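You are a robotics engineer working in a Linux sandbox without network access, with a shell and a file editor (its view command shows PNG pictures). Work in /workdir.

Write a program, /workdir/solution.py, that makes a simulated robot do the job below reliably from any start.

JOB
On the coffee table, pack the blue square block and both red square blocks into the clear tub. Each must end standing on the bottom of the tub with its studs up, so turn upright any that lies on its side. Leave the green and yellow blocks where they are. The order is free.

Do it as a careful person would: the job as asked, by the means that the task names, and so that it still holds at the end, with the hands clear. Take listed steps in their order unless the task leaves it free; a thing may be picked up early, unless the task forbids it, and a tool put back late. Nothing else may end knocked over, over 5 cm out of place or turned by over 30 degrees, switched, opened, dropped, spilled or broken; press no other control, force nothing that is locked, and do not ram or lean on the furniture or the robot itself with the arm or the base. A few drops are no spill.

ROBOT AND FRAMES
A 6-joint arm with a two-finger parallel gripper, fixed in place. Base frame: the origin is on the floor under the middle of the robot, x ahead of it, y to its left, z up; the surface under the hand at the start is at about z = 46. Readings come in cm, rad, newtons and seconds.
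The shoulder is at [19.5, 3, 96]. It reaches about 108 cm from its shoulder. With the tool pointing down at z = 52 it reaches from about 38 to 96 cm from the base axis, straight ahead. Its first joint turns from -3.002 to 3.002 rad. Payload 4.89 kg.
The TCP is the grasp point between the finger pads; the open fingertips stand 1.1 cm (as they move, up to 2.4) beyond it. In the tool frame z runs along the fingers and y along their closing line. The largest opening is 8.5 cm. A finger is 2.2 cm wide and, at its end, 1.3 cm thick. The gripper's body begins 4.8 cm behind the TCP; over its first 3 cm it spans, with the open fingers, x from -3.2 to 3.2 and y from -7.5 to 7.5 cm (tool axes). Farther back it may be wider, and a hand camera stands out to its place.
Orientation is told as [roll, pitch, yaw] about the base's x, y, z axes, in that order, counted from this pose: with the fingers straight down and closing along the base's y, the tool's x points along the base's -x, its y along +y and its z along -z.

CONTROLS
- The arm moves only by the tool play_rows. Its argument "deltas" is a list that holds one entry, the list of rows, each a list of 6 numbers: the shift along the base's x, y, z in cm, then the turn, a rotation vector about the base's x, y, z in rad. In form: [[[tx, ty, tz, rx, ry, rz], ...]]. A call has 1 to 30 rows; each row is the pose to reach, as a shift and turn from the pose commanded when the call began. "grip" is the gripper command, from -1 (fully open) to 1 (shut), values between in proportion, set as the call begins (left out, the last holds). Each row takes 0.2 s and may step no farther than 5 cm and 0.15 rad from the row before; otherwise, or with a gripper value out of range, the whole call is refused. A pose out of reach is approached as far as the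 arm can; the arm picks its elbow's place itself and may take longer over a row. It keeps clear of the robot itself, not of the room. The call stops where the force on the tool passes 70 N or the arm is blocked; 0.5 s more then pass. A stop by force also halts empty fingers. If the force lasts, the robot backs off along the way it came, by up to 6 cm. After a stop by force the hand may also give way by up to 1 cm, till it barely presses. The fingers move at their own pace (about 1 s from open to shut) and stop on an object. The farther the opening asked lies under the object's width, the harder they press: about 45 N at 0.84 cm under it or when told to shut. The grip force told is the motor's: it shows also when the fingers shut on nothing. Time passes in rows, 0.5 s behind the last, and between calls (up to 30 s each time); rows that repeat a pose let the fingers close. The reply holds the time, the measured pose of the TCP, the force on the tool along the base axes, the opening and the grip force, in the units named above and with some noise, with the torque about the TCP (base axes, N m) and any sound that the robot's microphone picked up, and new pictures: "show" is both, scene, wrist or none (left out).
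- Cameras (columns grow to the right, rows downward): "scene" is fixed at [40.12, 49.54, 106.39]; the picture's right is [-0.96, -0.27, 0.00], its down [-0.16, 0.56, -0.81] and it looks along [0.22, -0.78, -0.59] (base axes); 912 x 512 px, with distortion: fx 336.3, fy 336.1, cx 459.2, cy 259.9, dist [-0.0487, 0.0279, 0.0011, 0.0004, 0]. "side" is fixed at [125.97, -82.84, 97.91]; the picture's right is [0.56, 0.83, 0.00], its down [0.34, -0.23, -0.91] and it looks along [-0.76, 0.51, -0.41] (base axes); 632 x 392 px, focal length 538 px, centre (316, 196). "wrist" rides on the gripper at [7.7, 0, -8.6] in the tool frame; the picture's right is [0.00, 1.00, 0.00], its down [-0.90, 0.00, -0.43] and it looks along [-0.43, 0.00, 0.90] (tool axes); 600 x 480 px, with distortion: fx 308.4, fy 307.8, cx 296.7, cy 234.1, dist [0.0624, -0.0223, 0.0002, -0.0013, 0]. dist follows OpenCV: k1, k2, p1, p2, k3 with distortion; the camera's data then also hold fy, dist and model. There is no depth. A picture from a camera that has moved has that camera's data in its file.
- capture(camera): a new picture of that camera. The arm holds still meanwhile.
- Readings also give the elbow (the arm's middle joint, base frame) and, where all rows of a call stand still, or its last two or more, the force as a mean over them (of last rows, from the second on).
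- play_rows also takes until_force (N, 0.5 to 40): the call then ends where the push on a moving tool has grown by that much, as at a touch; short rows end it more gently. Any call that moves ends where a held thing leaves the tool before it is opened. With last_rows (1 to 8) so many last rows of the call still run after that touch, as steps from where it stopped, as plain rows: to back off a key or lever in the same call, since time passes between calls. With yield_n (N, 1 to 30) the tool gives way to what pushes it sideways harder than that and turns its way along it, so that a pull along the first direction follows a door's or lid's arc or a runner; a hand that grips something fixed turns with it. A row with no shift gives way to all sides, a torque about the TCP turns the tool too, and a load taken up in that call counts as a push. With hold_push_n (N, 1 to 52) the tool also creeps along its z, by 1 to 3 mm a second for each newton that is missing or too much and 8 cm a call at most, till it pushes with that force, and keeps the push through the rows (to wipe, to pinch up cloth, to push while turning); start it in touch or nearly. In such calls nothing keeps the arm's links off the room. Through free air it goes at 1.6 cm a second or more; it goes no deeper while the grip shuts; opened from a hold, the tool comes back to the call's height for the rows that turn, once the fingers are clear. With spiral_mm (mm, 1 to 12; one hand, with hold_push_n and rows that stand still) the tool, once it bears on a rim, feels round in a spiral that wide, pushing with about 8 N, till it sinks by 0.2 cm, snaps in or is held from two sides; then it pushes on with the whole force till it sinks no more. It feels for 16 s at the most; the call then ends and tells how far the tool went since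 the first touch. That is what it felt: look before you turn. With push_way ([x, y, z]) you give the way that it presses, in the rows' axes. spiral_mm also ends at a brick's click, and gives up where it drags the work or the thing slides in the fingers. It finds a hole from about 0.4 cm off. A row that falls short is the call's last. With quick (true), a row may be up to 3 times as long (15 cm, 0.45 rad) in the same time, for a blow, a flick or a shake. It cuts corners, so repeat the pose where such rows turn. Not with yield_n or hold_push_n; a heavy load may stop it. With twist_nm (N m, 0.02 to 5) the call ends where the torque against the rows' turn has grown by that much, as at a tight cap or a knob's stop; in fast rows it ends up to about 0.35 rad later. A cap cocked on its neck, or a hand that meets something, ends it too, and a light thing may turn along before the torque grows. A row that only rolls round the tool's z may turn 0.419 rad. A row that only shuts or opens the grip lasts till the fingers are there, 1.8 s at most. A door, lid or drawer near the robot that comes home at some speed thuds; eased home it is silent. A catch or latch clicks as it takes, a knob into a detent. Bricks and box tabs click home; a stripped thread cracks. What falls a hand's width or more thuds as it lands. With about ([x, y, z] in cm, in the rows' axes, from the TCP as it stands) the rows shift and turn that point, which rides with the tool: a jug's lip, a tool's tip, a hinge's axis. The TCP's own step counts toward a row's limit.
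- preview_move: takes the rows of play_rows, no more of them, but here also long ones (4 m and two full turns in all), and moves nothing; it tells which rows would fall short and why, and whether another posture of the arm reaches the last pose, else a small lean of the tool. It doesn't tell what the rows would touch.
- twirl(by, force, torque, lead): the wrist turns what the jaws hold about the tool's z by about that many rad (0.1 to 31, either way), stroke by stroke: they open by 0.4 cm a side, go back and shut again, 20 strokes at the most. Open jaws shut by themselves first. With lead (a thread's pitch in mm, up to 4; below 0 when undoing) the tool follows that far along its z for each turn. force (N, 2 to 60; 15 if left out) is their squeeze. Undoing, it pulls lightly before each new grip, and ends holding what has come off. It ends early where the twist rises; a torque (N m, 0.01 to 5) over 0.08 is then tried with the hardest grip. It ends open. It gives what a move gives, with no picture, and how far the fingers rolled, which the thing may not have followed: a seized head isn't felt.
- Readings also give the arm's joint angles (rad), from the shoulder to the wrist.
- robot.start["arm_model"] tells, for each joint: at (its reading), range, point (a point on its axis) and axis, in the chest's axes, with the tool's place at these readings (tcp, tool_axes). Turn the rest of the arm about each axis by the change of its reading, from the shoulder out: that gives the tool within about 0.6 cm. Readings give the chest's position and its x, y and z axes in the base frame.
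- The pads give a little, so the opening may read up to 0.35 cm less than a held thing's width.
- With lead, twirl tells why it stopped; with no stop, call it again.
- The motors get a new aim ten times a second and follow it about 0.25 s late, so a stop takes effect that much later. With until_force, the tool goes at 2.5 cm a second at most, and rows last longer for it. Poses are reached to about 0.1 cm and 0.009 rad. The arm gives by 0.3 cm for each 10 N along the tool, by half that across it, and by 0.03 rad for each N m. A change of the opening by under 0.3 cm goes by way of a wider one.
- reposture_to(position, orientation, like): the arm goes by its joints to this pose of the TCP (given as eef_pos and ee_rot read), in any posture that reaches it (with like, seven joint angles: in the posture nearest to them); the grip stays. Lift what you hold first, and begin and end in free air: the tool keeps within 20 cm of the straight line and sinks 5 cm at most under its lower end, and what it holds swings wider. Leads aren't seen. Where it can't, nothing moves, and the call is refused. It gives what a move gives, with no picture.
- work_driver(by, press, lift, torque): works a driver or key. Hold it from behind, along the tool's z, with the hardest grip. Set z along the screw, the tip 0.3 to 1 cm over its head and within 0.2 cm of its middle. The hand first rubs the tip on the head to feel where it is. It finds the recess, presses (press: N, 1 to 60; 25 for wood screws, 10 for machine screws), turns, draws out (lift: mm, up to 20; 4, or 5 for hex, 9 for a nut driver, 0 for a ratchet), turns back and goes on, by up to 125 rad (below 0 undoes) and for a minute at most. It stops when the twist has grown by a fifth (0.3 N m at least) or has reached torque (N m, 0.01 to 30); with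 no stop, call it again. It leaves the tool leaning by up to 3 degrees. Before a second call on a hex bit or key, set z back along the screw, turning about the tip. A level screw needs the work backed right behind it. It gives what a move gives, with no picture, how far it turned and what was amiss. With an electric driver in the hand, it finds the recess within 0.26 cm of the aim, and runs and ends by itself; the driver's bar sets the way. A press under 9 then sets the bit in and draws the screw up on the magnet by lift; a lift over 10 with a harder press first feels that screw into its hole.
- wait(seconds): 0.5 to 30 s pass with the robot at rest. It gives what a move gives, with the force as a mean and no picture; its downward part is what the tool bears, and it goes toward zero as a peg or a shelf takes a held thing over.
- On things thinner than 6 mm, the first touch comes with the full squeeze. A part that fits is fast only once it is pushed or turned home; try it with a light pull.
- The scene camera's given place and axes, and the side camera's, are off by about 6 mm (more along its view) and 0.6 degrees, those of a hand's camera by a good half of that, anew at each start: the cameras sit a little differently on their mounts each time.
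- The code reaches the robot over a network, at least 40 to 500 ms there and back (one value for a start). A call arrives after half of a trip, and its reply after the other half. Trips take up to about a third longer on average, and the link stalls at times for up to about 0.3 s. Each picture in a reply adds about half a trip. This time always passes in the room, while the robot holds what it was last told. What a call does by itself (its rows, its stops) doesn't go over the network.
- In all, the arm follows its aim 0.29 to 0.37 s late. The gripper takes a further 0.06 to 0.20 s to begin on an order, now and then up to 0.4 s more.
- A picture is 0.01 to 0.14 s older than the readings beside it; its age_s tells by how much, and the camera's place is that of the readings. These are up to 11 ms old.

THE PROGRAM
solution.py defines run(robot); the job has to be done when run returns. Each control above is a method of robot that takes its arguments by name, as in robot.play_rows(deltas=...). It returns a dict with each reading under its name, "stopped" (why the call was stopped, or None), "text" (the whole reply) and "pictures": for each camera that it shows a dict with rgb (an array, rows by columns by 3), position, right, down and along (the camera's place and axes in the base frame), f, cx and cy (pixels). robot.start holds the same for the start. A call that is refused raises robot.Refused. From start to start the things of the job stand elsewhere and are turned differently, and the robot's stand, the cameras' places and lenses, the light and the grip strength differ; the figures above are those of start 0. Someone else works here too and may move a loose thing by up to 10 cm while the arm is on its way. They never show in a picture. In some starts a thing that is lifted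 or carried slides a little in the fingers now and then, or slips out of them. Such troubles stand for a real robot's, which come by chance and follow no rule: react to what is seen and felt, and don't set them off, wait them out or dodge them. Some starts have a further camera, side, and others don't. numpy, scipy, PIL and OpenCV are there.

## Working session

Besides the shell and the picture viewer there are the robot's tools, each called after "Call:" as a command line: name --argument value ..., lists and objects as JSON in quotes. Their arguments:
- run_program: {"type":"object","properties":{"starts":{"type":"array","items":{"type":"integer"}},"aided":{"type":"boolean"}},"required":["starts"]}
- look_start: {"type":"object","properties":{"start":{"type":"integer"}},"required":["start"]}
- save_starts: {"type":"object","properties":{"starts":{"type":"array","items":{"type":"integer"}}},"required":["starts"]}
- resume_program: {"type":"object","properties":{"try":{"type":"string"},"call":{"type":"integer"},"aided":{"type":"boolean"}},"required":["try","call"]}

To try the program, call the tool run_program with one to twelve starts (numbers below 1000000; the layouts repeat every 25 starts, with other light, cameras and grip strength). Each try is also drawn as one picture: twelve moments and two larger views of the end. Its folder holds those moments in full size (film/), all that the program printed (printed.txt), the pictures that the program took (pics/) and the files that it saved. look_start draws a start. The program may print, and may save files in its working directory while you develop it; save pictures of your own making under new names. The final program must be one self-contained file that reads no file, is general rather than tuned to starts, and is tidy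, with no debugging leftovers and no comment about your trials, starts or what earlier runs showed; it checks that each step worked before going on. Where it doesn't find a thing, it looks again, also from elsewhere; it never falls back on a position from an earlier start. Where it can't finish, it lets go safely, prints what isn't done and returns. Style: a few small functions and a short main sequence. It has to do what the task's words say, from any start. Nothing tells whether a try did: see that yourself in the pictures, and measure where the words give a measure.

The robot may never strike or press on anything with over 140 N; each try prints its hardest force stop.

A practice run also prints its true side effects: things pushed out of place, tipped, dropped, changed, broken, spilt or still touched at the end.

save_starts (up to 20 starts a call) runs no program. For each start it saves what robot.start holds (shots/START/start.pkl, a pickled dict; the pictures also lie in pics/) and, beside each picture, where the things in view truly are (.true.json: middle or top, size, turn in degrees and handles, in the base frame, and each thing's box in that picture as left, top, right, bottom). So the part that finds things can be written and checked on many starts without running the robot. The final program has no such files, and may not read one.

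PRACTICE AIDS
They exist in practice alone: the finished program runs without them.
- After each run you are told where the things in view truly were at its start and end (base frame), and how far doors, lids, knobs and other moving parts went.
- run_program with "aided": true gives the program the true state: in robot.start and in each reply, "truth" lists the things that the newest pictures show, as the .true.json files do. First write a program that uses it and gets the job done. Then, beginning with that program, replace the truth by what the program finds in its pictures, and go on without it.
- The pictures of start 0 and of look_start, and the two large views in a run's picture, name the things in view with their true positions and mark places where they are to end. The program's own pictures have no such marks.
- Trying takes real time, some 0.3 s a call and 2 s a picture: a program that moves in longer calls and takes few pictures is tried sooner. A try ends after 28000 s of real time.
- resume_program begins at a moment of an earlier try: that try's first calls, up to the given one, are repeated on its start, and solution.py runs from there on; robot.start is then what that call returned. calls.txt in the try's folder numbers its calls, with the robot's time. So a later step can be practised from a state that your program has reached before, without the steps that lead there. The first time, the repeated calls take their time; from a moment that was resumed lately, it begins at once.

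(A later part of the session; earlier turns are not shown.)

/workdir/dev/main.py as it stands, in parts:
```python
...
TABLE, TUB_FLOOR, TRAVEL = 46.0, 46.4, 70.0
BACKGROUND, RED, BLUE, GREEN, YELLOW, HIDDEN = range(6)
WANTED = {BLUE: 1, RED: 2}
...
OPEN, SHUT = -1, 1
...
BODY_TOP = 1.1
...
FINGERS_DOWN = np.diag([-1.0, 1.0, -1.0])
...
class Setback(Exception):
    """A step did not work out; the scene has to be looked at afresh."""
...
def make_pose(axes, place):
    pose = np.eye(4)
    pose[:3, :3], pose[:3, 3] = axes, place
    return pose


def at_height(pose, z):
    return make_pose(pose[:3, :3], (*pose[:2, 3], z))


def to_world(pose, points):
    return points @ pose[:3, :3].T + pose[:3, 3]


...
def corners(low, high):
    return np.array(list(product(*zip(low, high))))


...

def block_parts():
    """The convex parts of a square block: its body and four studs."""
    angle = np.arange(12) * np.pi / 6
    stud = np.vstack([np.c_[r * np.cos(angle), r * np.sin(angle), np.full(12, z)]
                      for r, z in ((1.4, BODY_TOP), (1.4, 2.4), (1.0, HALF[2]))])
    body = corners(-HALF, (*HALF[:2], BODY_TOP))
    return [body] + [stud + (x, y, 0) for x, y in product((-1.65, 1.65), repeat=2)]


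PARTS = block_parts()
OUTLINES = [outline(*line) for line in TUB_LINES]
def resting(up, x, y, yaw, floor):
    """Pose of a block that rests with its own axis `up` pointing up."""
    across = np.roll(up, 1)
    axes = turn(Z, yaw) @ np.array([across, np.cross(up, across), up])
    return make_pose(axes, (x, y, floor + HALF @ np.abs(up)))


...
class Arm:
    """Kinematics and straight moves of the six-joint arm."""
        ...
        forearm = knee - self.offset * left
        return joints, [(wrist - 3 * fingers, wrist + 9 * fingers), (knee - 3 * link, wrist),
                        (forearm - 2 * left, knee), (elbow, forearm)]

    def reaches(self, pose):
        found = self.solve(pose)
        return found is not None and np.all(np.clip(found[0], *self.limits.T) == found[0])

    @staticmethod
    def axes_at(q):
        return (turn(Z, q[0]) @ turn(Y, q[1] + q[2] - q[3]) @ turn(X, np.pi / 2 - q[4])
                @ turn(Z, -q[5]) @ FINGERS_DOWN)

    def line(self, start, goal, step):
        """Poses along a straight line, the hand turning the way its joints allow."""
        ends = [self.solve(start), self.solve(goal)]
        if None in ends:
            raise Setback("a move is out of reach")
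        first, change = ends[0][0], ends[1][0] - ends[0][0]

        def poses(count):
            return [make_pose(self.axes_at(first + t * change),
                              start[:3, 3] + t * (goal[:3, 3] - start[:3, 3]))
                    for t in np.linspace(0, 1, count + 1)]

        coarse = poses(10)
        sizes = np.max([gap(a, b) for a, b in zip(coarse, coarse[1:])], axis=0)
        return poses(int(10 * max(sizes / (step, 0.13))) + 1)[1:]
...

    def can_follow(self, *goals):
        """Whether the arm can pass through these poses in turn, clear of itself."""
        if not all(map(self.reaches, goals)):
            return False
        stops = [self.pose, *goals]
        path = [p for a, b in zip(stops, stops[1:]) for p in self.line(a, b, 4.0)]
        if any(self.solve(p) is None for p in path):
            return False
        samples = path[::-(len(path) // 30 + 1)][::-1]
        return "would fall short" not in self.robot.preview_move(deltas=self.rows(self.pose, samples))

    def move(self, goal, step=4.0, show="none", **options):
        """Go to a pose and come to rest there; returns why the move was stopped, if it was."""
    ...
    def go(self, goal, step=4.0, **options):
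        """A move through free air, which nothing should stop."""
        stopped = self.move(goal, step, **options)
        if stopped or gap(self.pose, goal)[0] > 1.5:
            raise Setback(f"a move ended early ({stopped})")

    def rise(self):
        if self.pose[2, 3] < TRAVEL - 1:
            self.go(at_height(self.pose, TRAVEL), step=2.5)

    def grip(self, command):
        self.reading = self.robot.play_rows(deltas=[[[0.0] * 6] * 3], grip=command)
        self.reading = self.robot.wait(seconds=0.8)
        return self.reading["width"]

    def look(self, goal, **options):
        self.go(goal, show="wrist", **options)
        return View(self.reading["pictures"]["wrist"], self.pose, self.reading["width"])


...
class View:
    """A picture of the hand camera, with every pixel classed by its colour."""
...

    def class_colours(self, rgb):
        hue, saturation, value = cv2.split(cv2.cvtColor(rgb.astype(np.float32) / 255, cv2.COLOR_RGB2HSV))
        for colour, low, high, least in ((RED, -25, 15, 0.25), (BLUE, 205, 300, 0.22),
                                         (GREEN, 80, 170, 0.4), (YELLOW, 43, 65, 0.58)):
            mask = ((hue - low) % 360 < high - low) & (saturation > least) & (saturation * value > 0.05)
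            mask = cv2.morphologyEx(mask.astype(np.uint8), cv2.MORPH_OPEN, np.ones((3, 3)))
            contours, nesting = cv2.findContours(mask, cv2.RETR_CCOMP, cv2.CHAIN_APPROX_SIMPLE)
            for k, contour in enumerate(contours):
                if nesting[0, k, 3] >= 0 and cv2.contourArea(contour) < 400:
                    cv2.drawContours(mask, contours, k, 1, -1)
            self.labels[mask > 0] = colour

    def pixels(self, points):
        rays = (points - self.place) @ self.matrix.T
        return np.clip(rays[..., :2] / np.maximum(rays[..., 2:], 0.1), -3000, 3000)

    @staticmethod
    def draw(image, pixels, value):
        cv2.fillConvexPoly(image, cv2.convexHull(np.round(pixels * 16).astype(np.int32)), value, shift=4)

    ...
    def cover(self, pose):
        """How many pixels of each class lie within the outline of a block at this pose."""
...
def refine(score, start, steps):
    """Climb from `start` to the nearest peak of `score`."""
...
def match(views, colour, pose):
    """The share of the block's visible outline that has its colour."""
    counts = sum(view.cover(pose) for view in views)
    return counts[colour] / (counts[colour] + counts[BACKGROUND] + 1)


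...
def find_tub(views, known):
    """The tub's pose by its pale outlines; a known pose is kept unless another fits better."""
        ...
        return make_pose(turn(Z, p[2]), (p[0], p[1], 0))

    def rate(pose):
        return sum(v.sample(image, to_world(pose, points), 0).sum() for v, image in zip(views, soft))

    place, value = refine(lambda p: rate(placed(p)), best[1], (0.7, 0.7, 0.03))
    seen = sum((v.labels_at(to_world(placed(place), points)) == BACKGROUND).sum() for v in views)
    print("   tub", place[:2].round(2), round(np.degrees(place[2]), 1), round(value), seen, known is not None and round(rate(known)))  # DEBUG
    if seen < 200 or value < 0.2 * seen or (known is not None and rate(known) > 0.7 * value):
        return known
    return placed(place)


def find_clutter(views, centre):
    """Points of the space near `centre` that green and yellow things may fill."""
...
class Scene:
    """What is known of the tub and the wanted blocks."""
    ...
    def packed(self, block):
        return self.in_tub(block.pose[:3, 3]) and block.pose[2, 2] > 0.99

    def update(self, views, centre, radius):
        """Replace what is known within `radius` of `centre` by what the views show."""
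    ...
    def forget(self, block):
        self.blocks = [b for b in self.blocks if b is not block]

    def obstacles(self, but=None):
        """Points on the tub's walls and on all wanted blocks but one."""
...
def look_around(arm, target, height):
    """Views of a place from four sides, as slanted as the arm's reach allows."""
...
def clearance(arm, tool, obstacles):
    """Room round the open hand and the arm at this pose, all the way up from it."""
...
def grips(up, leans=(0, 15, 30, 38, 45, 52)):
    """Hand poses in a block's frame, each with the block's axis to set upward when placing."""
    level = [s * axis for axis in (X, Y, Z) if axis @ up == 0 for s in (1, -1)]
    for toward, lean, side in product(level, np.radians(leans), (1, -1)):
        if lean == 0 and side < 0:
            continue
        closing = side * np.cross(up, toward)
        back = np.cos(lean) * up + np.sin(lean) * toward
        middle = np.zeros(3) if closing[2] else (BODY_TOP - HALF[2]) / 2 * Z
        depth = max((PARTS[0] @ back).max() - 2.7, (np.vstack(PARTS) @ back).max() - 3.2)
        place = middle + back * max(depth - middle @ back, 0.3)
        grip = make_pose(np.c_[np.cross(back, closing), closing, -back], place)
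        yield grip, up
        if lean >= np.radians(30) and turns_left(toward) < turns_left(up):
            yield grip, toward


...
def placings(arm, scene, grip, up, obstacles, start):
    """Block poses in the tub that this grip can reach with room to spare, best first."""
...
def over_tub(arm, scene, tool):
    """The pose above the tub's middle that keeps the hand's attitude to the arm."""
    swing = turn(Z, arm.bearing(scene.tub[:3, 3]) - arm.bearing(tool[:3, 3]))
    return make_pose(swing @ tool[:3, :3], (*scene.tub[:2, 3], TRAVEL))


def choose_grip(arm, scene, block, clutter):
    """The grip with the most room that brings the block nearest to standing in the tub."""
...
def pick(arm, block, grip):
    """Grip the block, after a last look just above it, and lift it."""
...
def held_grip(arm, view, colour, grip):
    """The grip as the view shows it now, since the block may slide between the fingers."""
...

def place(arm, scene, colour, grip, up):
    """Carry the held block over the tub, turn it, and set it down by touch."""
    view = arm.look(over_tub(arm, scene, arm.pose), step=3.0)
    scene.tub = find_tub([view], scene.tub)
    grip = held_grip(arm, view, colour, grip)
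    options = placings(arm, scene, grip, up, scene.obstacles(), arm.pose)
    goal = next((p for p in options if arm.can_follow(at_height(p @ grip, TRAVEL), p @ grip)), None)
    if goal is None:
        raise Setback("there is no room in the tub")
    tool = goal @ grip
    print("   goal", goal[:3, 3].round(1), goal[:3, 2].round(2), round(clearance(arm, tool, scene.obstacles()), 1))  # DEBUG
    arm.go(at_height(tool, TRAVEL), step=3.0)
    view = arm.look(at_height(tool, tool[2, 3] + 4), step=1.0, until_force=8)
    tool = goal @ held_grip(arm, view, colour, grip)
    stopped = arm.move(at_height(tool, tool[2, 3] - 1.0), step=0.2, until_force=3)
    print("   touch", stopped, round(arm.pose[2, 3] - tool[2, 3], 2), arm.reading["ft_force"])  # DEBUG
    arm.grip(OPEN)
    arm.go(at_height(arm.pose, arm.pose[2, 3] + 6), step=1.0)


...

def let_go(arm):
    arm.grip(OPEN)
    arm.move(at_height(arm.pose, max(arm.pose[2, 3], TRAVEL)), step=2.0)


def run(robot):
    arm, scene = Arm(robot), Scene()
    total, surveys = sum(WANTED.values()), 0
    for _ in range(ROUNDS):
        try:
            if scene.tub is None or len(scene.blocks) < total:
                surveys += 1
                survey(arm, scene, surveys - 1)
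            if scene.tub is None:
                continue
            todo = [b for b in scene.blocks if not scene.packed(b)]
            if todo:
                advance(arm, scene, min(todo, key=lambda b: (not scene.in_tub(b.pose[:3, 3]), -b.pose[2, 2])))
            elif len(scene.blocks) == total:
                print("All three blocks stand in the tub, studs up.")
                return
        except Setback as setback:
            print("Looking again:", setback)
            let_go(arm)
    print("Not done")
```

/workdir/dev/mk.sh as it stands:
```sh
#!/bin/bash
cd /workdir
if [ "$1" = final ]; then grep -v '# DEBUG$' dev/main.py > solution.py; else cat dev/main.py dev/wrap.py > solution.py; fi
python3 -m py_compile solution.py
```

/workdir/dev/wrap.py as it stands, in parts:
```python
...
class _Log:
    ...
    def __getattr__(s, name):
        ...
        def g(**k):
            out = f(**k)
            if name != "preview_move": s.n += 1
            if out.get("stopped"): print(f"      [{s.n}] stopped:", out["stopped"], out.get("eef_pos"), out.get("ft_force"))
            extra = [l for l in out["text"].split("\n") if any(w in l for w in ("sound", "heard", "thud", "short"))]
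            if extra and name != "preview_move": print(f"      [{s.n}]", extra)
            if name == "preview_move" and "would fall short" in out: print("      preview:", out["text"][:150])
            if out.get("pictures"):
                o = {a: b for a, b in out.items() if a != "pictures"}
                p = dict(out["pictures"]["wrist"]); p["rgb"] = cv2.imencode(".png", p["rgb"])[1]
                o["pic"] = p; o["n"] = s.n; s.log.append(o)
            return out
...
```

```bash
cd /workdir; grep -v "^   fit\|^   tub" runs/003_start0/printed.txt | cut -c1-170
```

```text
      preview: would fall short: row 25 (row 25: joint 6 at its end (1 is at the shoulder); short by 0.3 cm and 0.681 rad; another posture of the arm reaches the las
      preview: would fall short: row 25 (row 25: joint 6 at its end (1 is at the shoulder); short by 0.4 cm and 0.75 rad; another posture of the arm reaches the last
      preview: would fall short: row 25 (row 25: joint 6 at its end (1 is at the shoulder); short by 0.4 cm and 0.803 rad; another posture of the arm reaches the las
      preview: would fall short: row 25 (row 25: joint 6 at its end (1 is at the shoulder); short by 0.4 cm and 0.873 rad; another posture of the arm reaches the las
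      preview: would fall short: row 25 (row 25: joint 6 at its end (1 is at the shoulder); short by 0.6 cm and 0.908 rad; another posture of the arm reaches the las
      preview: would fall short: row 25 (row 25: joint 6 at its end (1 is at the shoulder); short by 0.5 cm and 0.96 rad; another posture of the arm reaches the last
   grip 1.8 room 4.68 up [0. 0. 1.] lean 0 axial 0.0 cam 0.0 [(1.8, 0, 4.7), (1.8, 0, 5.1), (1.8, 0, 4.3), (1.7, 0, 4.7), (1.7, 0, 4.8), (1.7, 0, 5.0), (1.6, 0, 4.3), (1.
      [11] fit error [ 0.07 -0.16  0.  ] -0.6 tilt 0
   last look 0.121
Looking again: the block is no longer where it was
      preview: would fall short: row 14, 15, 16, 17, 18, 19, 20, 21, 22, 23, 24, 25, 26, 27, 28 (row 14: joint 6 at its end (1 is at the shoulder); short by 0.3 cm a
   grip 1.75 room 3.5 up [0. 0. 1.] lean 0 axial 0.0 cam 0.0 [(1.8, 0, 4.1), (1.7, 0, 3.5), (1.7, 0, 2.1), (1.7, 0, 5.0), (1.6, 0, 4.3), (1.6, 0, 3.8), (1.5, 0, 5.0), (1.
      [24] fit error [-0.05 -0.09  0.  ] 0.3 tilt 0
   last look 0.888
   width 6.56 [0.3, 0.4, -0.2] 43.4
      [32] true slide [-0.18 -0.04  0.09] tilt 1 expected 0
   held [-0.37 -0.08  0.1   0.04] 0.98 6.56
   goal [ 47.9 -32.4  49.3] [0. 0. 1.] 4.9
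      [34] true slide [-0.21  0.01  0.09] tilt 0 expected 0
   held [-0.5  -0.03  0.42  0.04] 0.98 6.56
      [35] stopped: stopped in row 22: the force on the tool changed by as much as was asked; the commanded pose now lies on the row's line, as far along as the tool got 
   touch stopped in row 22: the force on the tool changed by as much as was asked; the commanded pose now lies on the row's line, as far along as the tool got 0.08 [0.7, 
      preview: would fall short: row 19, 20, 21, 22, 23, 24 (row 19: joint 6 at its end (1 is at the shoulder); short by 3.4 cm and 2.531 rad; another posture of the
      preview: would fall short: row 19, 20, 21, 22, 23, 24 (row 19: joint 6 at its end (1 is at the shoulder); short by 3.3 cm and 2.531 rad; another posture of the
      preview: would fall short: row 19, 20, 21, 22, 23, 24 (row 19: joint 6 at its end (1 is at the shoulder); short by 3.4 cm and 2.531 rad; another posture of the
      preview: would fall short: row 18, 19, 20, 21, 22, 23 (row 18: joint 6 at its end (1 is at the shoulder); short by 3.3 cm and 2.531 rad; another posture of the
   grip 0.58 room 3.36 up [1. 0. 0.] lean 0 axial -1.0 cam 0.0 [(1.1, 0, 1.4), (1.0, 0, 1.3), (0.9, 0, 1.2), (0.8, 0, 1.2), (0.6, 1, 3.4), (0.6, 0, 1.3), (0.5, 1, 3.4), (
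      [47] fit error [-0.02 -0.14  0.  ] 0.2 tilt 90
   last look 0.827
   width 5.73 [-0.3, 0.3, 3.1] 44.4
      [55] true slide [-0.23  0.01  0.15] tilt 90 expected 90
   held [-0.44 -0.18  0.34 -0.04] 0.992 5.73
   goal [ 51.4 -49.5  49.7] [-0.42 -0.91  0.  ] 6.8
      [57] true slide [-0.18  0.06  0.2 ] tilt 91 expected 90
   held [-0.55 -0.12  0.44 -0.04] 0.993 5.73
      [58] stopped: stopped in row 22: the force on the tool changed by as much as was asked; the commanded pose now lies on the row's line, as far along as the tool got 
   touch stopped in row 22: the force on the tool changed by as much as was asked; the commanded pose now lies on the row's line, as far along as the tool got 0.12 [0.1, 
      preview: would fall short: row 13, 14, 15, 16, 17, 18, 19 (row 13: joint 6 at its end (1 is at the shoulder); short by 0.4 cm and 2.461 rad; another posture of
      preview: would fall short: row 13, 14, 15, 16, 17, 18, 19 (row 13: joint 6 at its end (1 is at the shoulder); short by 0.4 cm and 2.443 rad; another posture of
      preview: would fall short: row 13, 14, 15, 16, 17, 18, 19 (row 13: joint 6 at its end (1 is at the shoulder); short by 0.4 cm and 2.443 rad; another posture of
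   grip 1.11 room 5.74 up [0. 0. 1.] lean 30 axial -0.0 cam -0.5 [(1.5, 0, 3.5), (1.5, 0, 5.3), (1.5, 0, 5.8), (1.1, 0, 5.7), (1.1, 0, 4.6), (1.1, 0, 3.5), (0.9, 1, 6.8),
      [70] fit error [-0.08 -0.11 -0.  ] 3.1 tilt 90
   last look 0.639
Looking again: the block is no longer where it was
   grip 1.55 room 3.57 up [0. 0. 1.] lean 45 axial 0.0 cam 0.71 [(1.5, 0, 3.6), (1.5, 0, 5.3), (1.5, 0, 5.8), (1.1, 0, 5.8), (1.1, 0, 4.6), (1.1, 0, 3.6), (0.9, 1, 6.8), 
      [79] fit error [-0.02 -0.09 -0.  ] 2.9 tilt 90
   last look 0.932
   width 6.63 [-0.1, 0.1, 1.2] 43.7
      [87] true slide [ 0.01 -0.06  0.05] tilt 90 expected 90
   held [-0.51 -0.02  0.85  0.04] 0.988 6.63
   goal [ 49.8 -61.1  49.3] [0. 0. 1.] 2.5
      [89] true slide [-0.07 -0.02 -0.02] tilt 2 expected 0
   held [-0.74  0.01  0.76 -0.11] 0.757 6.63
      [90] stopped: stopped in row 22: the force on the tool changed by as much as was asked; the commanded pose now lies on the row's line, as far along as the tool got 
   touch stopped in row 22: the force on the tool changed by as much as was asked; the commanded pose now lies on the row's line, as far along as the tool got 0.1 [-0.3, 
   grip 0.86 room 4.87 up [1. 0. 0.] lean 0 axial 0.0 cam 0.0 [(0.9, 1, 4.9), (0.8, 1, 4.9), (0.8, 1, 4.8), (0.6, 1, 4.8), (0.6, 1, 4.0), (-0.3, 1, 1.1), (-2.4, 1, -0.7)]
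      [102] fit error [-0.02 -0.12  0.  ] 1.1 tilt 90
   last look 0.895
   width 6.61 [0.0, 0.4, 0.3] 43.9
      [110] true slide [ 0.1  -0.   -0.06] tilt 90 expected 90
   held [-0.33 -0.02  0.45 -0.01] 0.997 6.61
   goal [ 46.3 -44.   49.7] [-0.42 -0.91  0.  ] 4.1
      [112] true slide [ 0.08 -0.01 -0.03] tilt 90 expected 90
   held [-0.29 -0.06  0.44 -0.01] 0.996 6.61
      [113] stopped: stopped in row 22: the force on the tool changed by as much as was asked; the commanded pose now lies on the row's line, as far along as the tool got
   touch stopped in row 22: the force on the tool changed by as much as was asked; the commanded pose now lies on the row's line, as far along as the tool got -0.04 [-0.3
   grip 1.55 room 3.42 up [0. 0. 1.] lean 45 axial 0.0 cam 0.71 [(1.5, 0, 3.4), (1.5, 0, 4.5), (1.5, 0, 4.9), (1.1, 0, 4.4), (1.1, 0, 4.1), (1.1, 0, 3.4), (0.9, 1, 4.0), 
      [125] fit error [-0.08  0.02 -0.  ] 2.9 tilt 90
   last look 0.942
   width 6.58 [0.1, -0.7, 0.6] 43.8
      [133] true slide [-0.03 -0.05  0.02] tilt 90 expected 90
   held [-0.66 -0.03 -0.08 -0.28] 0.998 6.58
   goal [ 29.6 -39.   49.3] [0. 0. 1.] 2.5
      [135] true slide [-0.04  0.01 -0.01] tilt 0 expected 0
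   held [-0.69  0.    0.66 -0.09] 0.996 6.58
      [136] stopped: stopped in row 22: the force on the tool changed by as much as was asked; the commanded pose now lies on the row's line, as far along as the tool got
   touch stopped in row 22: the force on the tool changed by as much as was asked; the commanded pose now lies on the row's line, as far along as the tool got -0.03 [-0.1
All three blocks stand in the tub, studs up.
real 766 cpu 56
```

View /workdir/runs/003_start0/film.png

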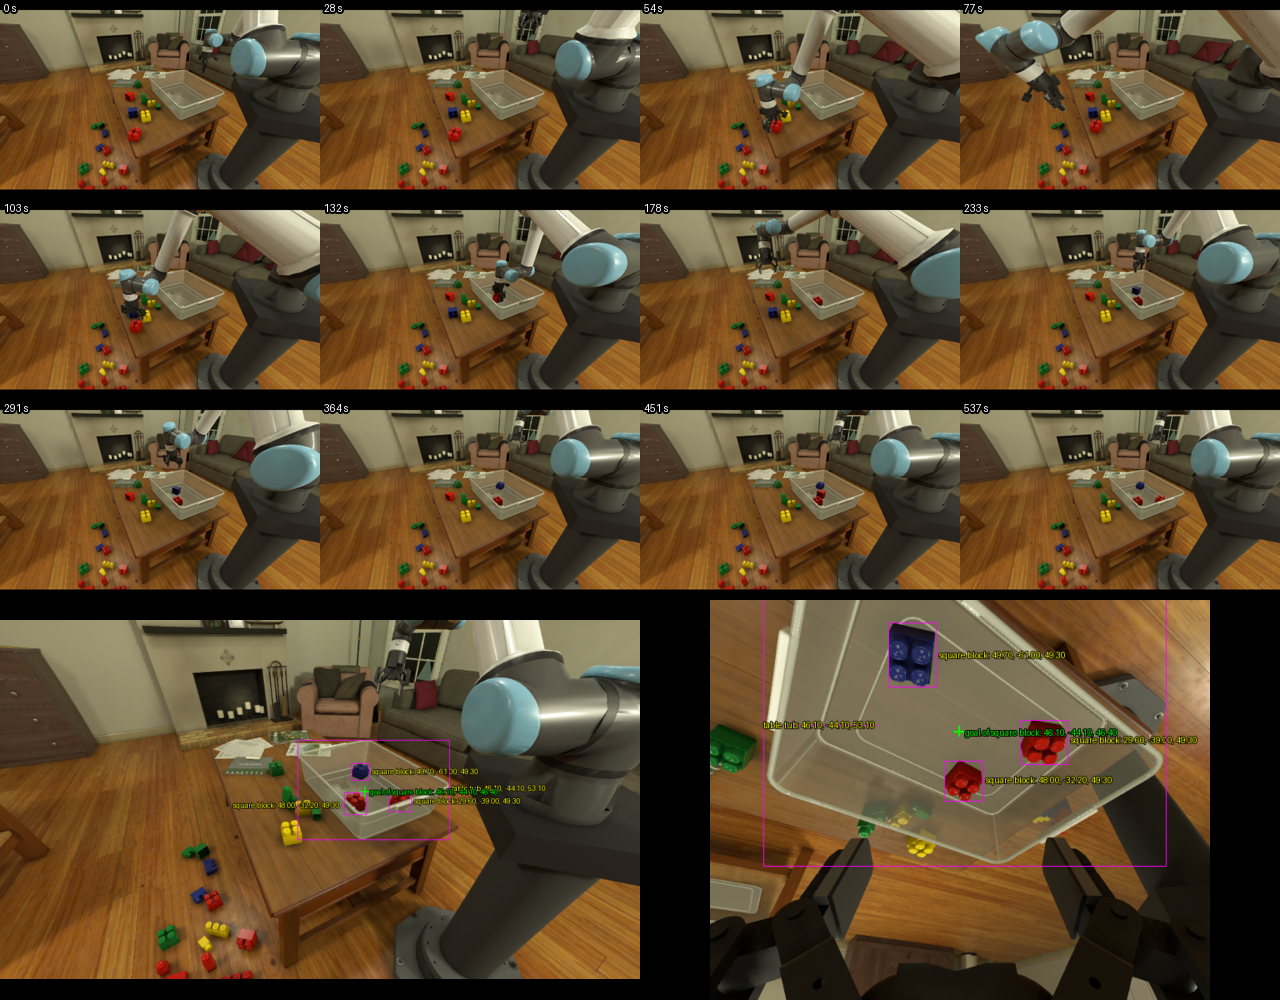

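```bash
cd /workdir; cat > dev/util.py <<'EOF'
import sys,pickle,time,glob; sys.path.insert(0,'/workdir/dev')
from main import *
import main
def load(run):
    log=pickle.load(open(glob.glob(f'/workdir/runs/{run}*/log.pkl')[0],'rb'))
    for o in log: o['pic']['rgb']=cv2.imdecode(o['pic']['rgb'],1)
    return {o['n']:o for o in log}
def tool_of(o): return make_pose(Rotation.from_euler("xyz", o["ee_rot"]).as_matrix() @ FINGERS_DOWN,o['eef_pos'])
def view(o):
    v=View(o['pic'],tool_of(o),o['width']); p=o['pic']
    K=np.array([[p['f'],0,p['cx']],[0,p['fy'],p['cy']],[0,0,1]]); v.rgb=cv2.undistort(p['rgb'],K,np.array(p['dist'])); return v
def sq(o): return [t for t in o.get('truth',[]) if t['name']=='square block']
def crop(v,pose,S=400,edge=True,lab=None):
    px=v.pixels(to_world(pose,np.vstack(main.PARTS))); c=(px.max(0)+px.min(0))/2; r=(px.max(0)-px.min(0)).max()*.62
    k=S/(2*r); M=np.array([[k,0,S/2-k*c[0]],[0,k,S/2-k*c[1]]])
    im=cv2.warpAffine(v.rgb[...,::-1].copy(),M,(S,S),flags=cv2.INTER_CUBIC)
    if edge:
        m=np.zeros((S,S),'u1')
        for part in main.PARTS: View.draw(m,(v.pixels(to_world(pose,part))-c)*k+S/2,1)
        cv2.drawContours(im,cv2.findContours(m,cv2.RETR_LIST,cv2.CHAIN_APPROX_NONE)[0],-1,(0,255,0),1)
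    if lab is not None:
        m=cv2.warpAffine((v.labels==lab).astype('u1')*255,M,(S,S))>127
        cv2.drawContours(im,cv2.findContours(m.astype('u1'),cv2.RETR_LIST,cv2.CHAIN_APPROX_NONE)[0],-1,(255,255,0),1)
    return im
def sheet(ims,cols,name='pics/m1.png'):
    ims=list(ims)
    while len(ims)%cols: ims.append(ims[0]*0)
    cv2.imwrite('/workdir/'+name,np.vstack([np.hstack(ims[i:i+cols]) for i in range(0,len(ims),cols)]))
EOF
cat > dev/t1.py <<'EOF'
from util import *
L=load('003'); print(list(L))
for n in L:
    if n<28: print(n,[t['centre'] for t in sq(L[n]) if t['centre'][1]>-3])
ims=[]
def g(n,pose,c): ims.append(crop(view(L[n]),pose,lab=c))
k=[n for n in L if 40<n<52]; print(k)
b=resting(X,77.7,-9.5,0,46); a=np.arctan2(b[1,2],b[0,2]); b=resting(X,77.7,-9.5,np.radians(-62)-a,46)
for n in k[-5:]: g(n,b,BLUE)
r=resting(X,89.9,-28.4,np.radians(249)-a,46)
k=[n for n in L if 96<n<106]; print(k)
for n in k[-5:]: g(n,r,RED)
sheet(ims,5)
sheet([L[n]['pic']['rgb'][...,::-1] for n in (32,55,87,89,133,135)],3,'pics/m2.png')
EOF
cd dev; python3 t1.py
```

```text
[2, 3, 4, 5, 6, 7, 8, 9, 10, 11, 13, 17, 18, 19, 20, 21, 22, 23, 24, 26, 32, 34, 40, 41, 42, 43, 44, 45, 46, 47, 49, 55, 57, 63, 64, 65, 66, 67, 68, 69, 70, 72, 76, 77, 78, 79, 81, 87, 89, 95, 96, 97, 98, 99, 100, 101, 102, 104, 110, 112, 118, 119, 120, 121, 122, 123, 124, 125, 127, 133, 135, 141, 142, 143, 144]
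2 [[67.9, 8.5, 48.9]]
3 [[67.9, 8.5, 48.9]]
4 [[67.9, 8.5, 48.9]]
5 [[67.9, 8.5, 48.9]]
6 [[67.9, 8.5, 48.9]]
7 [[67.9, 8.5, 48.9]]
8 [[67.9, 8.5, 48.9]]
9 [[67.9, 8.5, 48.9]]
10 [[67.9, 8.5, 48.9]]
11 [[67.9, 8.5, 48.9]]
13 [[69.9, 2.3, 48.9]]
17 [[69.9, 2.3, 48.9]]
18 [[69.9, 2.3, 48.9]]
19 [[69.9, 2.3, 48.9]]
20 [[69.9, 2.3, 48.9]]
21 [[69.9, 2.3, 48.9]]
22 [[69.9, 2.3, 48.9]]
23 [[69.9, 2.3, 48.9]]
24 [[69.9, 2.3, 48.9]]
26 [[69.9, 2.3, 48.9]]
[41, 42, 43, 44, 45, 46, 47, 49]
[97, 98, 99, 100, 101, 102, 104]
```

View /workdir/pics/m1.png

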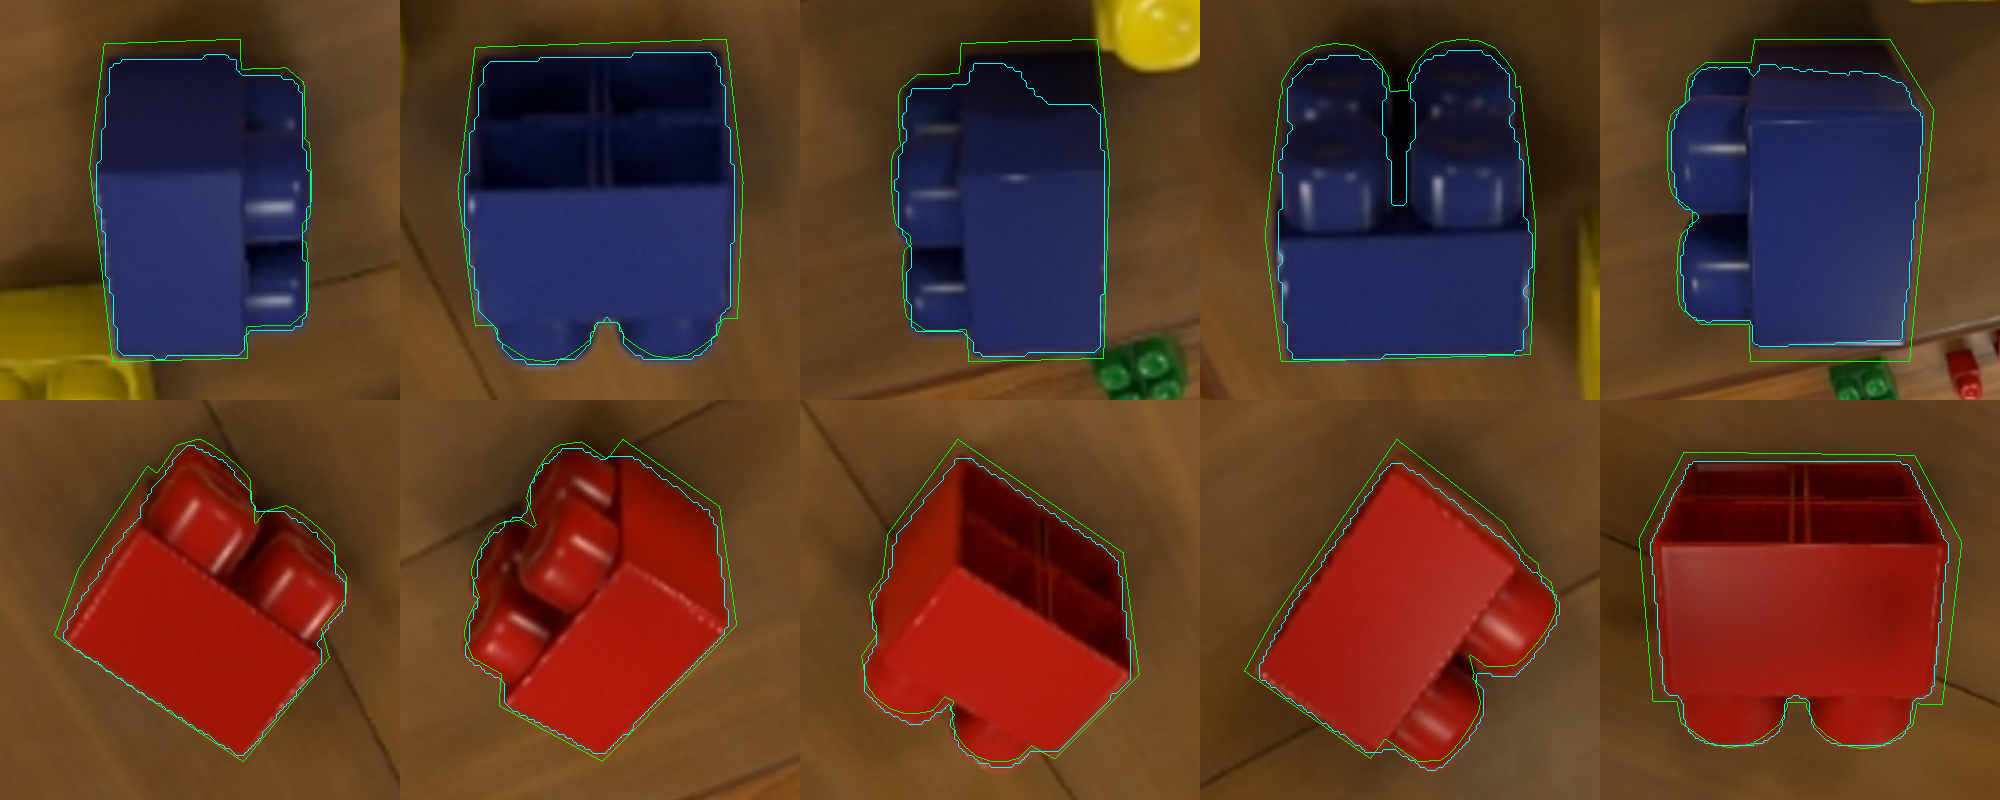

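View /workdir/pics/m2.png

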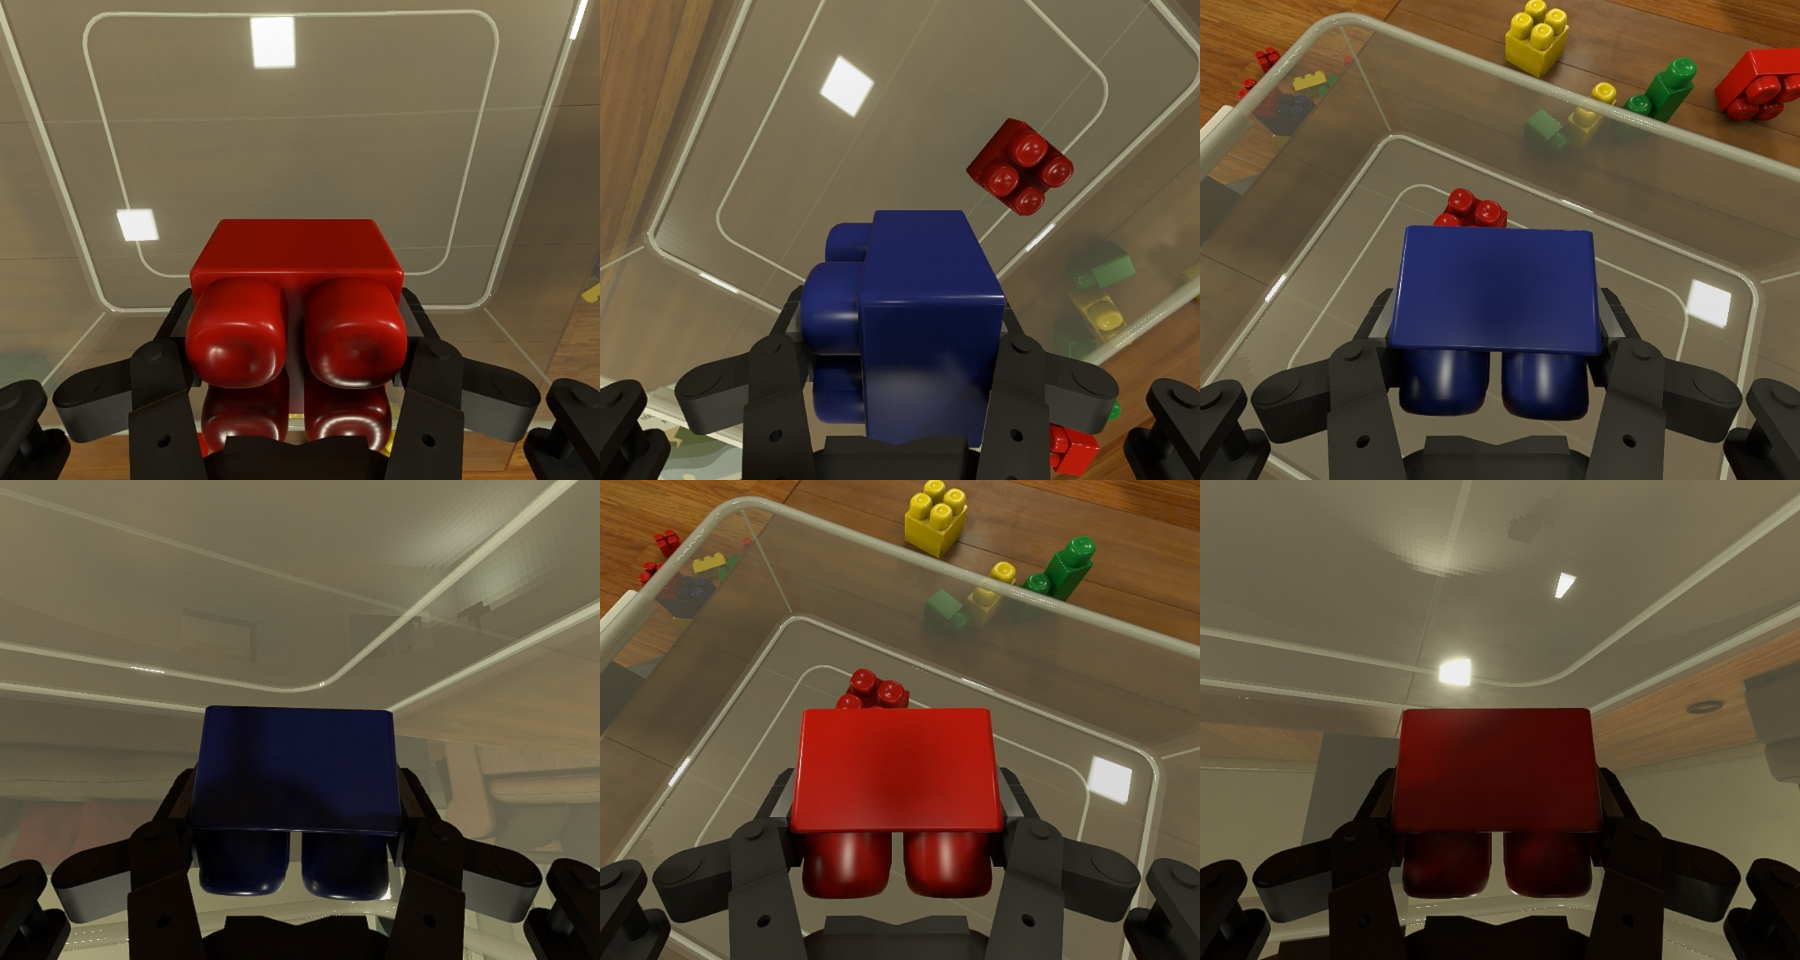

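```bash
cd /workdir/dev; python3 - <<'EOF'
import re
s=open('main.py').read()
a=s.index('    def class_colours'); b=s.index('    def pixels')
s=s[:a]+'''    def class_colours(self, rgb):
        red, green, blue = cv2.split(rgb.astype(np.float32))
        hue, saturation, value = cv2.split(cv2.cvtColor(rgb.astype(np.float32), cv2.COLOR_RGB2HSV))
        vivid = saturation * value > 12
        masks = {RED: vivid & ((hue < 15) | (hue > 335)) & (saturation > 0.25),
                 GREEN: vivid & (hue > 80) & (hue < 170) & (saturation > 0.4),
                 YELLOW: vivid & (hue > 43) & (hue < 65) & (saturation > 0.58),
                 BLUE: (blue > 1.1 * green + 2) & (blue > 0.8 * red)}
        self.labels[value < 14] = HIDDEN
        for colour, mask in masks.items():
            mask = cv2.morphologyEx(mask.astype(np.uint8), cv2.MORPH_OPEN, np.ones((3, 3)))
            contours, nesting = cv2.findContours(mask, cv2.RETR_CCOMP, cv2.CHAIN_APPROX_SIMPLE)
            for k, contour in enumerate(contours):
                if nesting[0, k, 3] >= 0 and cv2.contourArea(contour) < 400:
                    cv2.drawContours(mask, contours, k, 1, -1)
            self.labels[mask > 0] = colour

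'''+s[b:]
open('main.py','w').write(s)
EOF
cat > t2.py <<'EOF'
from util import *
L=load('003')
a=np.arctan2(*resting(X,0,0,0,46)[1::-1,2])
items=[(RED,resting(Z,67.9,8.5,np.radians(1),46),[9,10,11]),(RED,resting(Z,69.9,2.3,np.radians(sq(L[21])[0]['yaw']*0+[t for t in sq(L[21]) if t['centre'][0]==69.9][0]['yaw']),46),[21,22,23,24,26]),
 (BLUE,resting(X,77.7,-9.5,np.radians(-62)-a,46),[44,45,46,47,49]),(RED,resting(X,89.9,-28.4,np.radians(249)-a,46),[99,100,101,102,104]),(RED,resting(X,46.4,-44,np.radians(245)-a,46.4),[122,123,124,125,127])]
V={n:view(L[n]) for it in items for n in it[2]}
P0={n:v.place.copy() for n,v in V.items()}
def parts(p):
    h,top,r,r2,sh,c,e,bot,tip=p
    angle = np.arange(12) * np.pi / 6+np.pi/12
    ring=np.c_[np.cos(angle),np.sin(angle)]; ring=np.sign(ring)*np.abs(ring)**e
    stud=np.vstack([np.c_[rr*ring,np.full(12,z)] for rr,z in ((r,top),(r,sh),(r2,tip))])
    return [corners((-h,-h,bot),(h,h,top))]+[stud+(x,y,0) for x,y in product((-c,c),repeat=2)]
def sc(p):
    main.PARTS=parts(p[:9]); t=0
    for c,pose,ns in items:
        for n in ns:
            v=V[n]; v.place=P0[n]+tool_of(L[n])[:3,:3]@p[9:]
            k=v.cover(pose); t+=(k[c]-k[0])*(np.linalg.norm(pose[:3,3]-v.place)/v.focal)**2
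    return t
p=[3.2,1.1,1.4,1.1,2.4,1.65,.8,-2.9,2.9,0,0,0]
for i in range(3):
    p,v=refine(sc,p,[.1]*12); print(p.round(2),v)
sc(p)
for c,pose,ns in items: print([round(match([V[n]],c,pose),3) for n in ns])
EOF
python3 t2.py
```

```text
[ 2.91122865e+34 -4.91007438e+34  5.72448983e+34 -8.55590760e+33
  1.35643656e+34 -1.12511376e+34  9.03773491e+34 -6.19719293e+33
  5.26108668e+33  9.31225424e+34 -8.11465239e+31 -2.90154321e+35] 3.4338284615141895e+69
[ 2.91122865e+34 -4.91007438e+34  5.72448983e+34 -8.55590760e+33
  1.35643656e+34 -1.12511376e+34  9.03773491e+34 -6.19719293e+33
  5.26108668e+33  9.31225424e+34 -8.11465239e+31 -2.90154321e+35] 3.4338284615141895e+69
[ 2.91122865e+34 -4.91007438e+34  5.72448983e+34 -8.55590760e+33
  1.35643656e+34 -1.12511376e+34  9.03773491e+34 -6.19719293e+33
  5.26108668e+33  9.31225424e+34 -8.11465239e+31 -2.90154321e+35] 3.4338284615141895e+69
[np.float64(0.806), np.float64(0.603), np.float64(0.647)]
[np.float64(0.678), np.float64(0.66), np.float64(0.706), np.float64(0.644), np.float64(0.71)]
[np.float64(0.418), np.float64(0.654), np.float64(0.252), np.float64(0.186), np.float64(0.771)]
[np.float64(0.078), np.float64(0.2), np.float64(0.497), np.float64(0.516), np.float64(0.263)]
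[np.float64(0.728), np.float64(0.2), np.float64(0.631), np.float64(0.296), np.float64(0.61)]
```

```bash
cd /workdir/dev; sed -i 's/pose\[:3,3\]-v.place)/pose[:3,3]-P0[n])/' t2.py; python3 t2.py
```

```text
[ 3.11  1.08  1.39  1.08  2.49  1.6   0.88 -2.81  2.79  0.17 -0.02 -0.11] 1224.588999107986
[ 3.1   1.05  1.38  1.09  2.52  1.62  0.91 -2.79  2.8   0.17 -0.02 -0.17] 1225.6587904876183
[ 3.1   1.06  1.38  1.09  2.53  1.62  0.91 -2.79  2.79  0.17 -0.02 -0.17] 1225.7430254863393
[np.float64(0.993), np.float64(0.991), np.float64(0.994)]
[np.float64(0.993), np.float64(0.991), np.float64(0.993), np.float64(0.98), np.float64(0.971)]
[np.float64(0.988), np.float64(0.991), np.float64(0.981), np.float64(0.986), np.float64(0.965)]
[np.float64(0.962), np.float64(0.987), np.float64(0.989), np.float64(0.976), np.float64(0.989)]
[np.float64(0.985), np.float64(0.981), np.float64(0.988), np.float64(0.985), np.float64(1.0)]
```

```bash
cd /workdir/dev; python3 - <<'EOF'
s=open('main.py').read()
def sub(a,b,new):
    global s
    i=s.index(a); j=s.index(b,i); s=s[:i]+new+s[j:]
sub('def block_parts','PARTS =','''def block_parts():
    """The convex parts of a square block as it shows, rounded edges off: body and four studs."""
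    angle = (np.arange(12) + 0.5) * np.pi / 6
    stud = np.vstack([np.c_[r * np.cos(angle), r * np.sin(angle), np.full(12, z)]
                      for r, z in ((1.42, BODY_TOP), (1.42, 2.5), (1.1, 2.82))])
    body = corners((-3.13, -3.13, -2.82), (3.13, 3.13, BODY_TOP))
    return [body] + [stud + (x, y, 0) for x, y in product((-1.62, 1.62), repeat=2)]


''')
sub('    @staticmethod\n    def rows','    def can_follow','''    @staticmethod
    def rows(start, poses):
        """Poses as rows from `start`; a turn carries on past half a circle without a jump."""
        rows = [np.zeros(6)]
        for pose in poses:
            short = Rotation.from_matrix(pose[:3, :3] @ start[:3, :3].T).as_rotvec()
            long = short * (1 - 2 * np.pi / max(np.linalg.norm(short), 1e-9))
            swing = min(short, long, key=lambda v: np.linalg.norm(v - rows[-1][3:]))
            rows.append(np.r_[pose[:3, 3] - start[:3, 3], swing])
        return [np.array(rows[1:]).tolist()]

''')
s=s.replace("short = Rotation.from_matrix(pose[:3, :3] @ start[:3, :3].T).as_rotvec()\n","short = Rotation.from_matrix(pose[:3, :3] @ start[:3, :3].T).as_rotvec() + 1e-9\n").replace("max(np.linalg.norm(short), 1e-9)","np.linalg.norm(short)")
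s=s.replace("(PARTS[0] @ back).max() - 2.7, (np.vstack(PARTS) @ back).max() - 3.2","(PARTS[0] @ back).max() - 2.55, (np.vstack(PARTS) @ back).max() - 3.15")
sub('    def grip(self','    def look(','''    def grip(self, command):
        self.reading = self.robot.play_rows(deltas=[[[0.0] * 6] * 4], grip=command)
        return self.reading["width"]

    def holding(self):
        self.reading = self.robot.wait(seconds=1.0)
        return self.reading["width"] > 1.5 and self.reading["grip_force"] > 5

''')
sub('def place(arm','def let_go','''def set_down(arm, colour, grip, goal):
    """Lower the held block by touch and let go; False if something is in the way."""
    tool = goal @ grip
    arm.go(at_height(tool, TRAVEL), step=3.0)
    stopped = arm.move(at_height(tool, tool[2, 3] + 3), step=1.0, until_force=8, show="wrist")
    if not stopped:
        tool = goal @ held_grip(arm, arm.view(), colour, grip)
        stopped = arm.move(at_height(tool, tool[2, 3] - 1), step=0.25, until_force=3)
    print("   touch", bool(stopped), round(arm.pose[2, 3] - tool[2, 3], 2), arm.reading["ft_force"])  # DEBUG
    if not arm.holding():
        raise Setback("the block has left the fingers")
    if arm.pose[2, 3] > tool[2, 3] + 2.5:
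        arm.rise()
        return False
    arm.grip(OPEN)
    arm.go(at_height(arm.pose, arm.pose[2, 3] + 5), step=1.0)
    return True


def place(arm, scene, block, grip, up):
    """Carry the held block over the tub, turn it and set it down; failing that, put it back."""
    blocked = []
    for _ in range(3):
        view = arm.look(over_tub(arm, scene, arm.pose), step=3.0)
        scene.tub = find_tub([view], scene.tub)
        grip = held_grip(arm, view, block.colour, grip)
        options = placings(arm, scene, grip, up, np.vstack([scene.obstacles(), *blocked]), arm.pose)
        goal = next((p for p in options if arm.can_follow(at_height(p @ grip, TRAVEL), p @ grip)), None)
        if goal is None:
            break
        print("   goal", goal[:3, 3].round(1), goal[:3, 2].round(2), round(clearance(arm, goal @ grip, scene.obstacles()), 1))  # DEBUG
        if set_down(arm, block.colour, grip, goal):
            return goal
        blocked.append(to_world(goal, np.vstack(PARTS)))
    set_down(arm, block.colour, grip, block.pose)
    raise Setback("there was no room in the tub")


def advance(arm, scene, block):
    """Bring one block a step nearer to standing in the tub."""
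    site = block.pose[:3, 3]
    views = look_around(arm, site, 32)
    scene.update(views, site, 16)
    block = next((b for b in scene.blocks if np.linalg.norm(b.pose[:3, 3] - site) < 4), None)
    if block is None or scene.packed(block):
        return
    grip, up = choose_grip(arm, scene, block, find_clutter(views, site))
    pick(arm, block, grip)
    scene.forget(block)
    goal = place(arm, scene, block, grip, up)
    view = arm.look(at_height(arm.pose, arm.pose[2, 3] + 3))
    print("   placed", round(match([view], block.colour, goal), 3))  # DEBUG
    scene.blocks.append(block._replace(pose=goal))


def all_packed(arm, scene):
    """Look into the tub from all sides to see whether the job is done."""
    middle = scene.tub[:3, 3] + TUB_FLOOR * Z
    scene.update(look_around(arm, middle, 42), middle, 28)
    return sum(map(scene.packed, scene.blocks)) == sum(WANTED.values())


''')
s=s.replace("elif len(scene.blocks) == total:","elif len(scene.blocks) == total and all_packed(arm, scene):")
s=s.replace('''    def look(self, goal, **options):
        self.go(goal, show="wrist", **options)
        return View(self.reading["pictures"]["wrist"], self.pose, self.reading["width"])
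''','''    def view(self):
        return View(self.reading["pictures"]["wrist"], self.pose, self.reading["width"])

    def look(self, goal, **options):
        self.go(goal, show="wrist", **options)
        return self.view()
''')
s=s.replace('''    if not stopped:
        tool = goal''','''    if not stopped:
        tool = goal''')
open('main.py','w').write(s)
w=open('wrap.py').read()
w=w.replace('out["stopped"], out.get("eef_pos")','out["stopped"][:60 if "as much as was asked" in out["stopped"] else 300], out.get("width"), out.get("eef_pos")')
open('wrap.py','w').write(w)
EOF
cat > t3.py <<'EOF'
from util import *
L=load('003')
class R: start=pickle.load(open('../shots/0/start.pkl','rb'))
arm=Arm(R); sc=Scene()
for ns,c,r in (([2,3,4,5,6,7,8],arm.base,105),([44,45,46,47],(77.7,-9.5),16),([99,100,101,102],(90,-28),16),([122,123,124,125],(46,-44),16),([141,142,143,144],(46,-44),28)):
    t=time.time(); sc.update([view(L[n]) for n in ns],np.array(c),r); print(ns,round(time.time()-t,1))
for n,up,lean,col in ((32,Z,0,RED),(34,Z,0,RED),(87,X,45,BLUE),(89,X,45,BLUE),(133,X,45,RED),(135,X,45,RED)):
    arm.reading=L[n]
    g=[g for g,u in grips(up,(lean,)) if u[2]==1 and (lean==0 or g[:3,0]@up>0)][0]
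    held_grip(arm,view(L[n]),col,g)
EOF
python3 t3.py; ./mk.sh
```

```text
   tub [ 46.32 -43.99] 42.5 507 1134 False
   fit blue [77.83 -9.28 49.3 ] [ 0.45 -0.89  0.  ] 0.936 [(1, 65.6), (1, 65.6), (0, 64.2), (2, 62.3), (1, 61.8), (1, 61.8)]
   fit red [ 89.79 -28.3   49.3 ] [-0.31 -0.95  0.  ] 0.958 [(1, 61.9), (1, 61.8), (1, 58.9), (1, 58.9), (0, 58.3), (2, 57.2)]
   fit red [67.94  8.61 48.9 ] [0. 0. 1.] 0.954 [(0, 51.6), (1, 44.8), (1, 44.3), (1, 43.7), (1, 43.5), (2, 43.5)]
[2, 3, 4, 5, 6, 7, 8] 4.4
   tub [69.48 -6.61] 44.2 125 1027 117
   fit blue [77.64 -9.51 49.3 ] [ 0.46 -0.89  0.  ] 0.96 [(1, 58.8), (1, 58.8), (1, 53.6), (1, 53.5), (2, 53.3), (0, 48.1)]
[44, 45, 46, 47] 1.3
   tub [ 89.46 -33.4 ] 104.2 70 957 40
   fit red [ 89.89 -28.44  49.3 ] [-0.33 -0.94  0.  ] 0.946 [(1, 57.6), (1, 57.6), (1, 54.1), (1, 54.0), (2, 53.3), (0, 47.1)]
[99, 100, 101, 102] 1.4
   tub [ 46.09 -44.13] 42.7 605 1149 546
   fit blue [ 49.59 -60.72  49.3 ] [0. 0. 1.] 0.96 [(0, 65.6), (1, 59.5), (2, 59.0), (1, 58.5), (1, 58.4), (1, 57.9)]
   fit red [ 46.4  -43.99  49.7 ] [-0.4  -0.91  0.  ] 0.959 [(1, 58.9), (1, 58.9), (1, 53.8), (1, 53.8), (2, 53.5), (0, 47.9)]
   fit red [ 47.96 -32.49  49.3 ] [0. 0. 1.] 0.943 [(0, 66.1), (1, 60.4), (1, 60.3), (2, 59.3), (1, 59.2), (1, 56.5)]
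[122, 123, 124, 125] 2.5
   tub [ 46.09 -44.1 ] 42.6 839 1581 795
   fit blue [ 49.67 -60.75  49.3 ] [0. 0. 1.] 0.946 [(0, 65.3), (2, 58.3), (1, 57.9), (1, 57.8), (1, 57.7), (1, 57.5)]
   fit red [ 29.82 -39.07  49.3 ] [0. 0. 1.] 0.963 [(0, 67.1), (1, 59.8), (1, 59.7), (2, 59.6), (1, 59.3), (1, 58.4)]
   fit red [ 47.95 -32.39  49.3 ] [0. 0. 1.] 0.947 [(0, 61.7), (1, 55.6), (2, 55.4), (1, 55.2), (1, 53.9), (1, 53.9)]
[141, 142, 143, 144] 2.4
   held [-0.21 -0.09  0.33  0.02] 0.993 6.56
   held [-0.26 -0.02  0.43  0.04] 0.988 6.56
   held [-0.24  0.02  0.06 -0.08] 0.996 6.63
   held [-0.18 -0.04  0.53  0.05] 0.994 6.63
   held [-0.27 -0.03  0.   -0.1 ] 0.999 6.58
   held [-0.23  0.01  0.38 -0.01] 0.996 6.58
```

```bash
cd /workdir; sed -i 's/value < 0.2 \* seen/value < 0.28 * seen/' dev/main.py; dev/mk.sh
```

```text
(no output)
```

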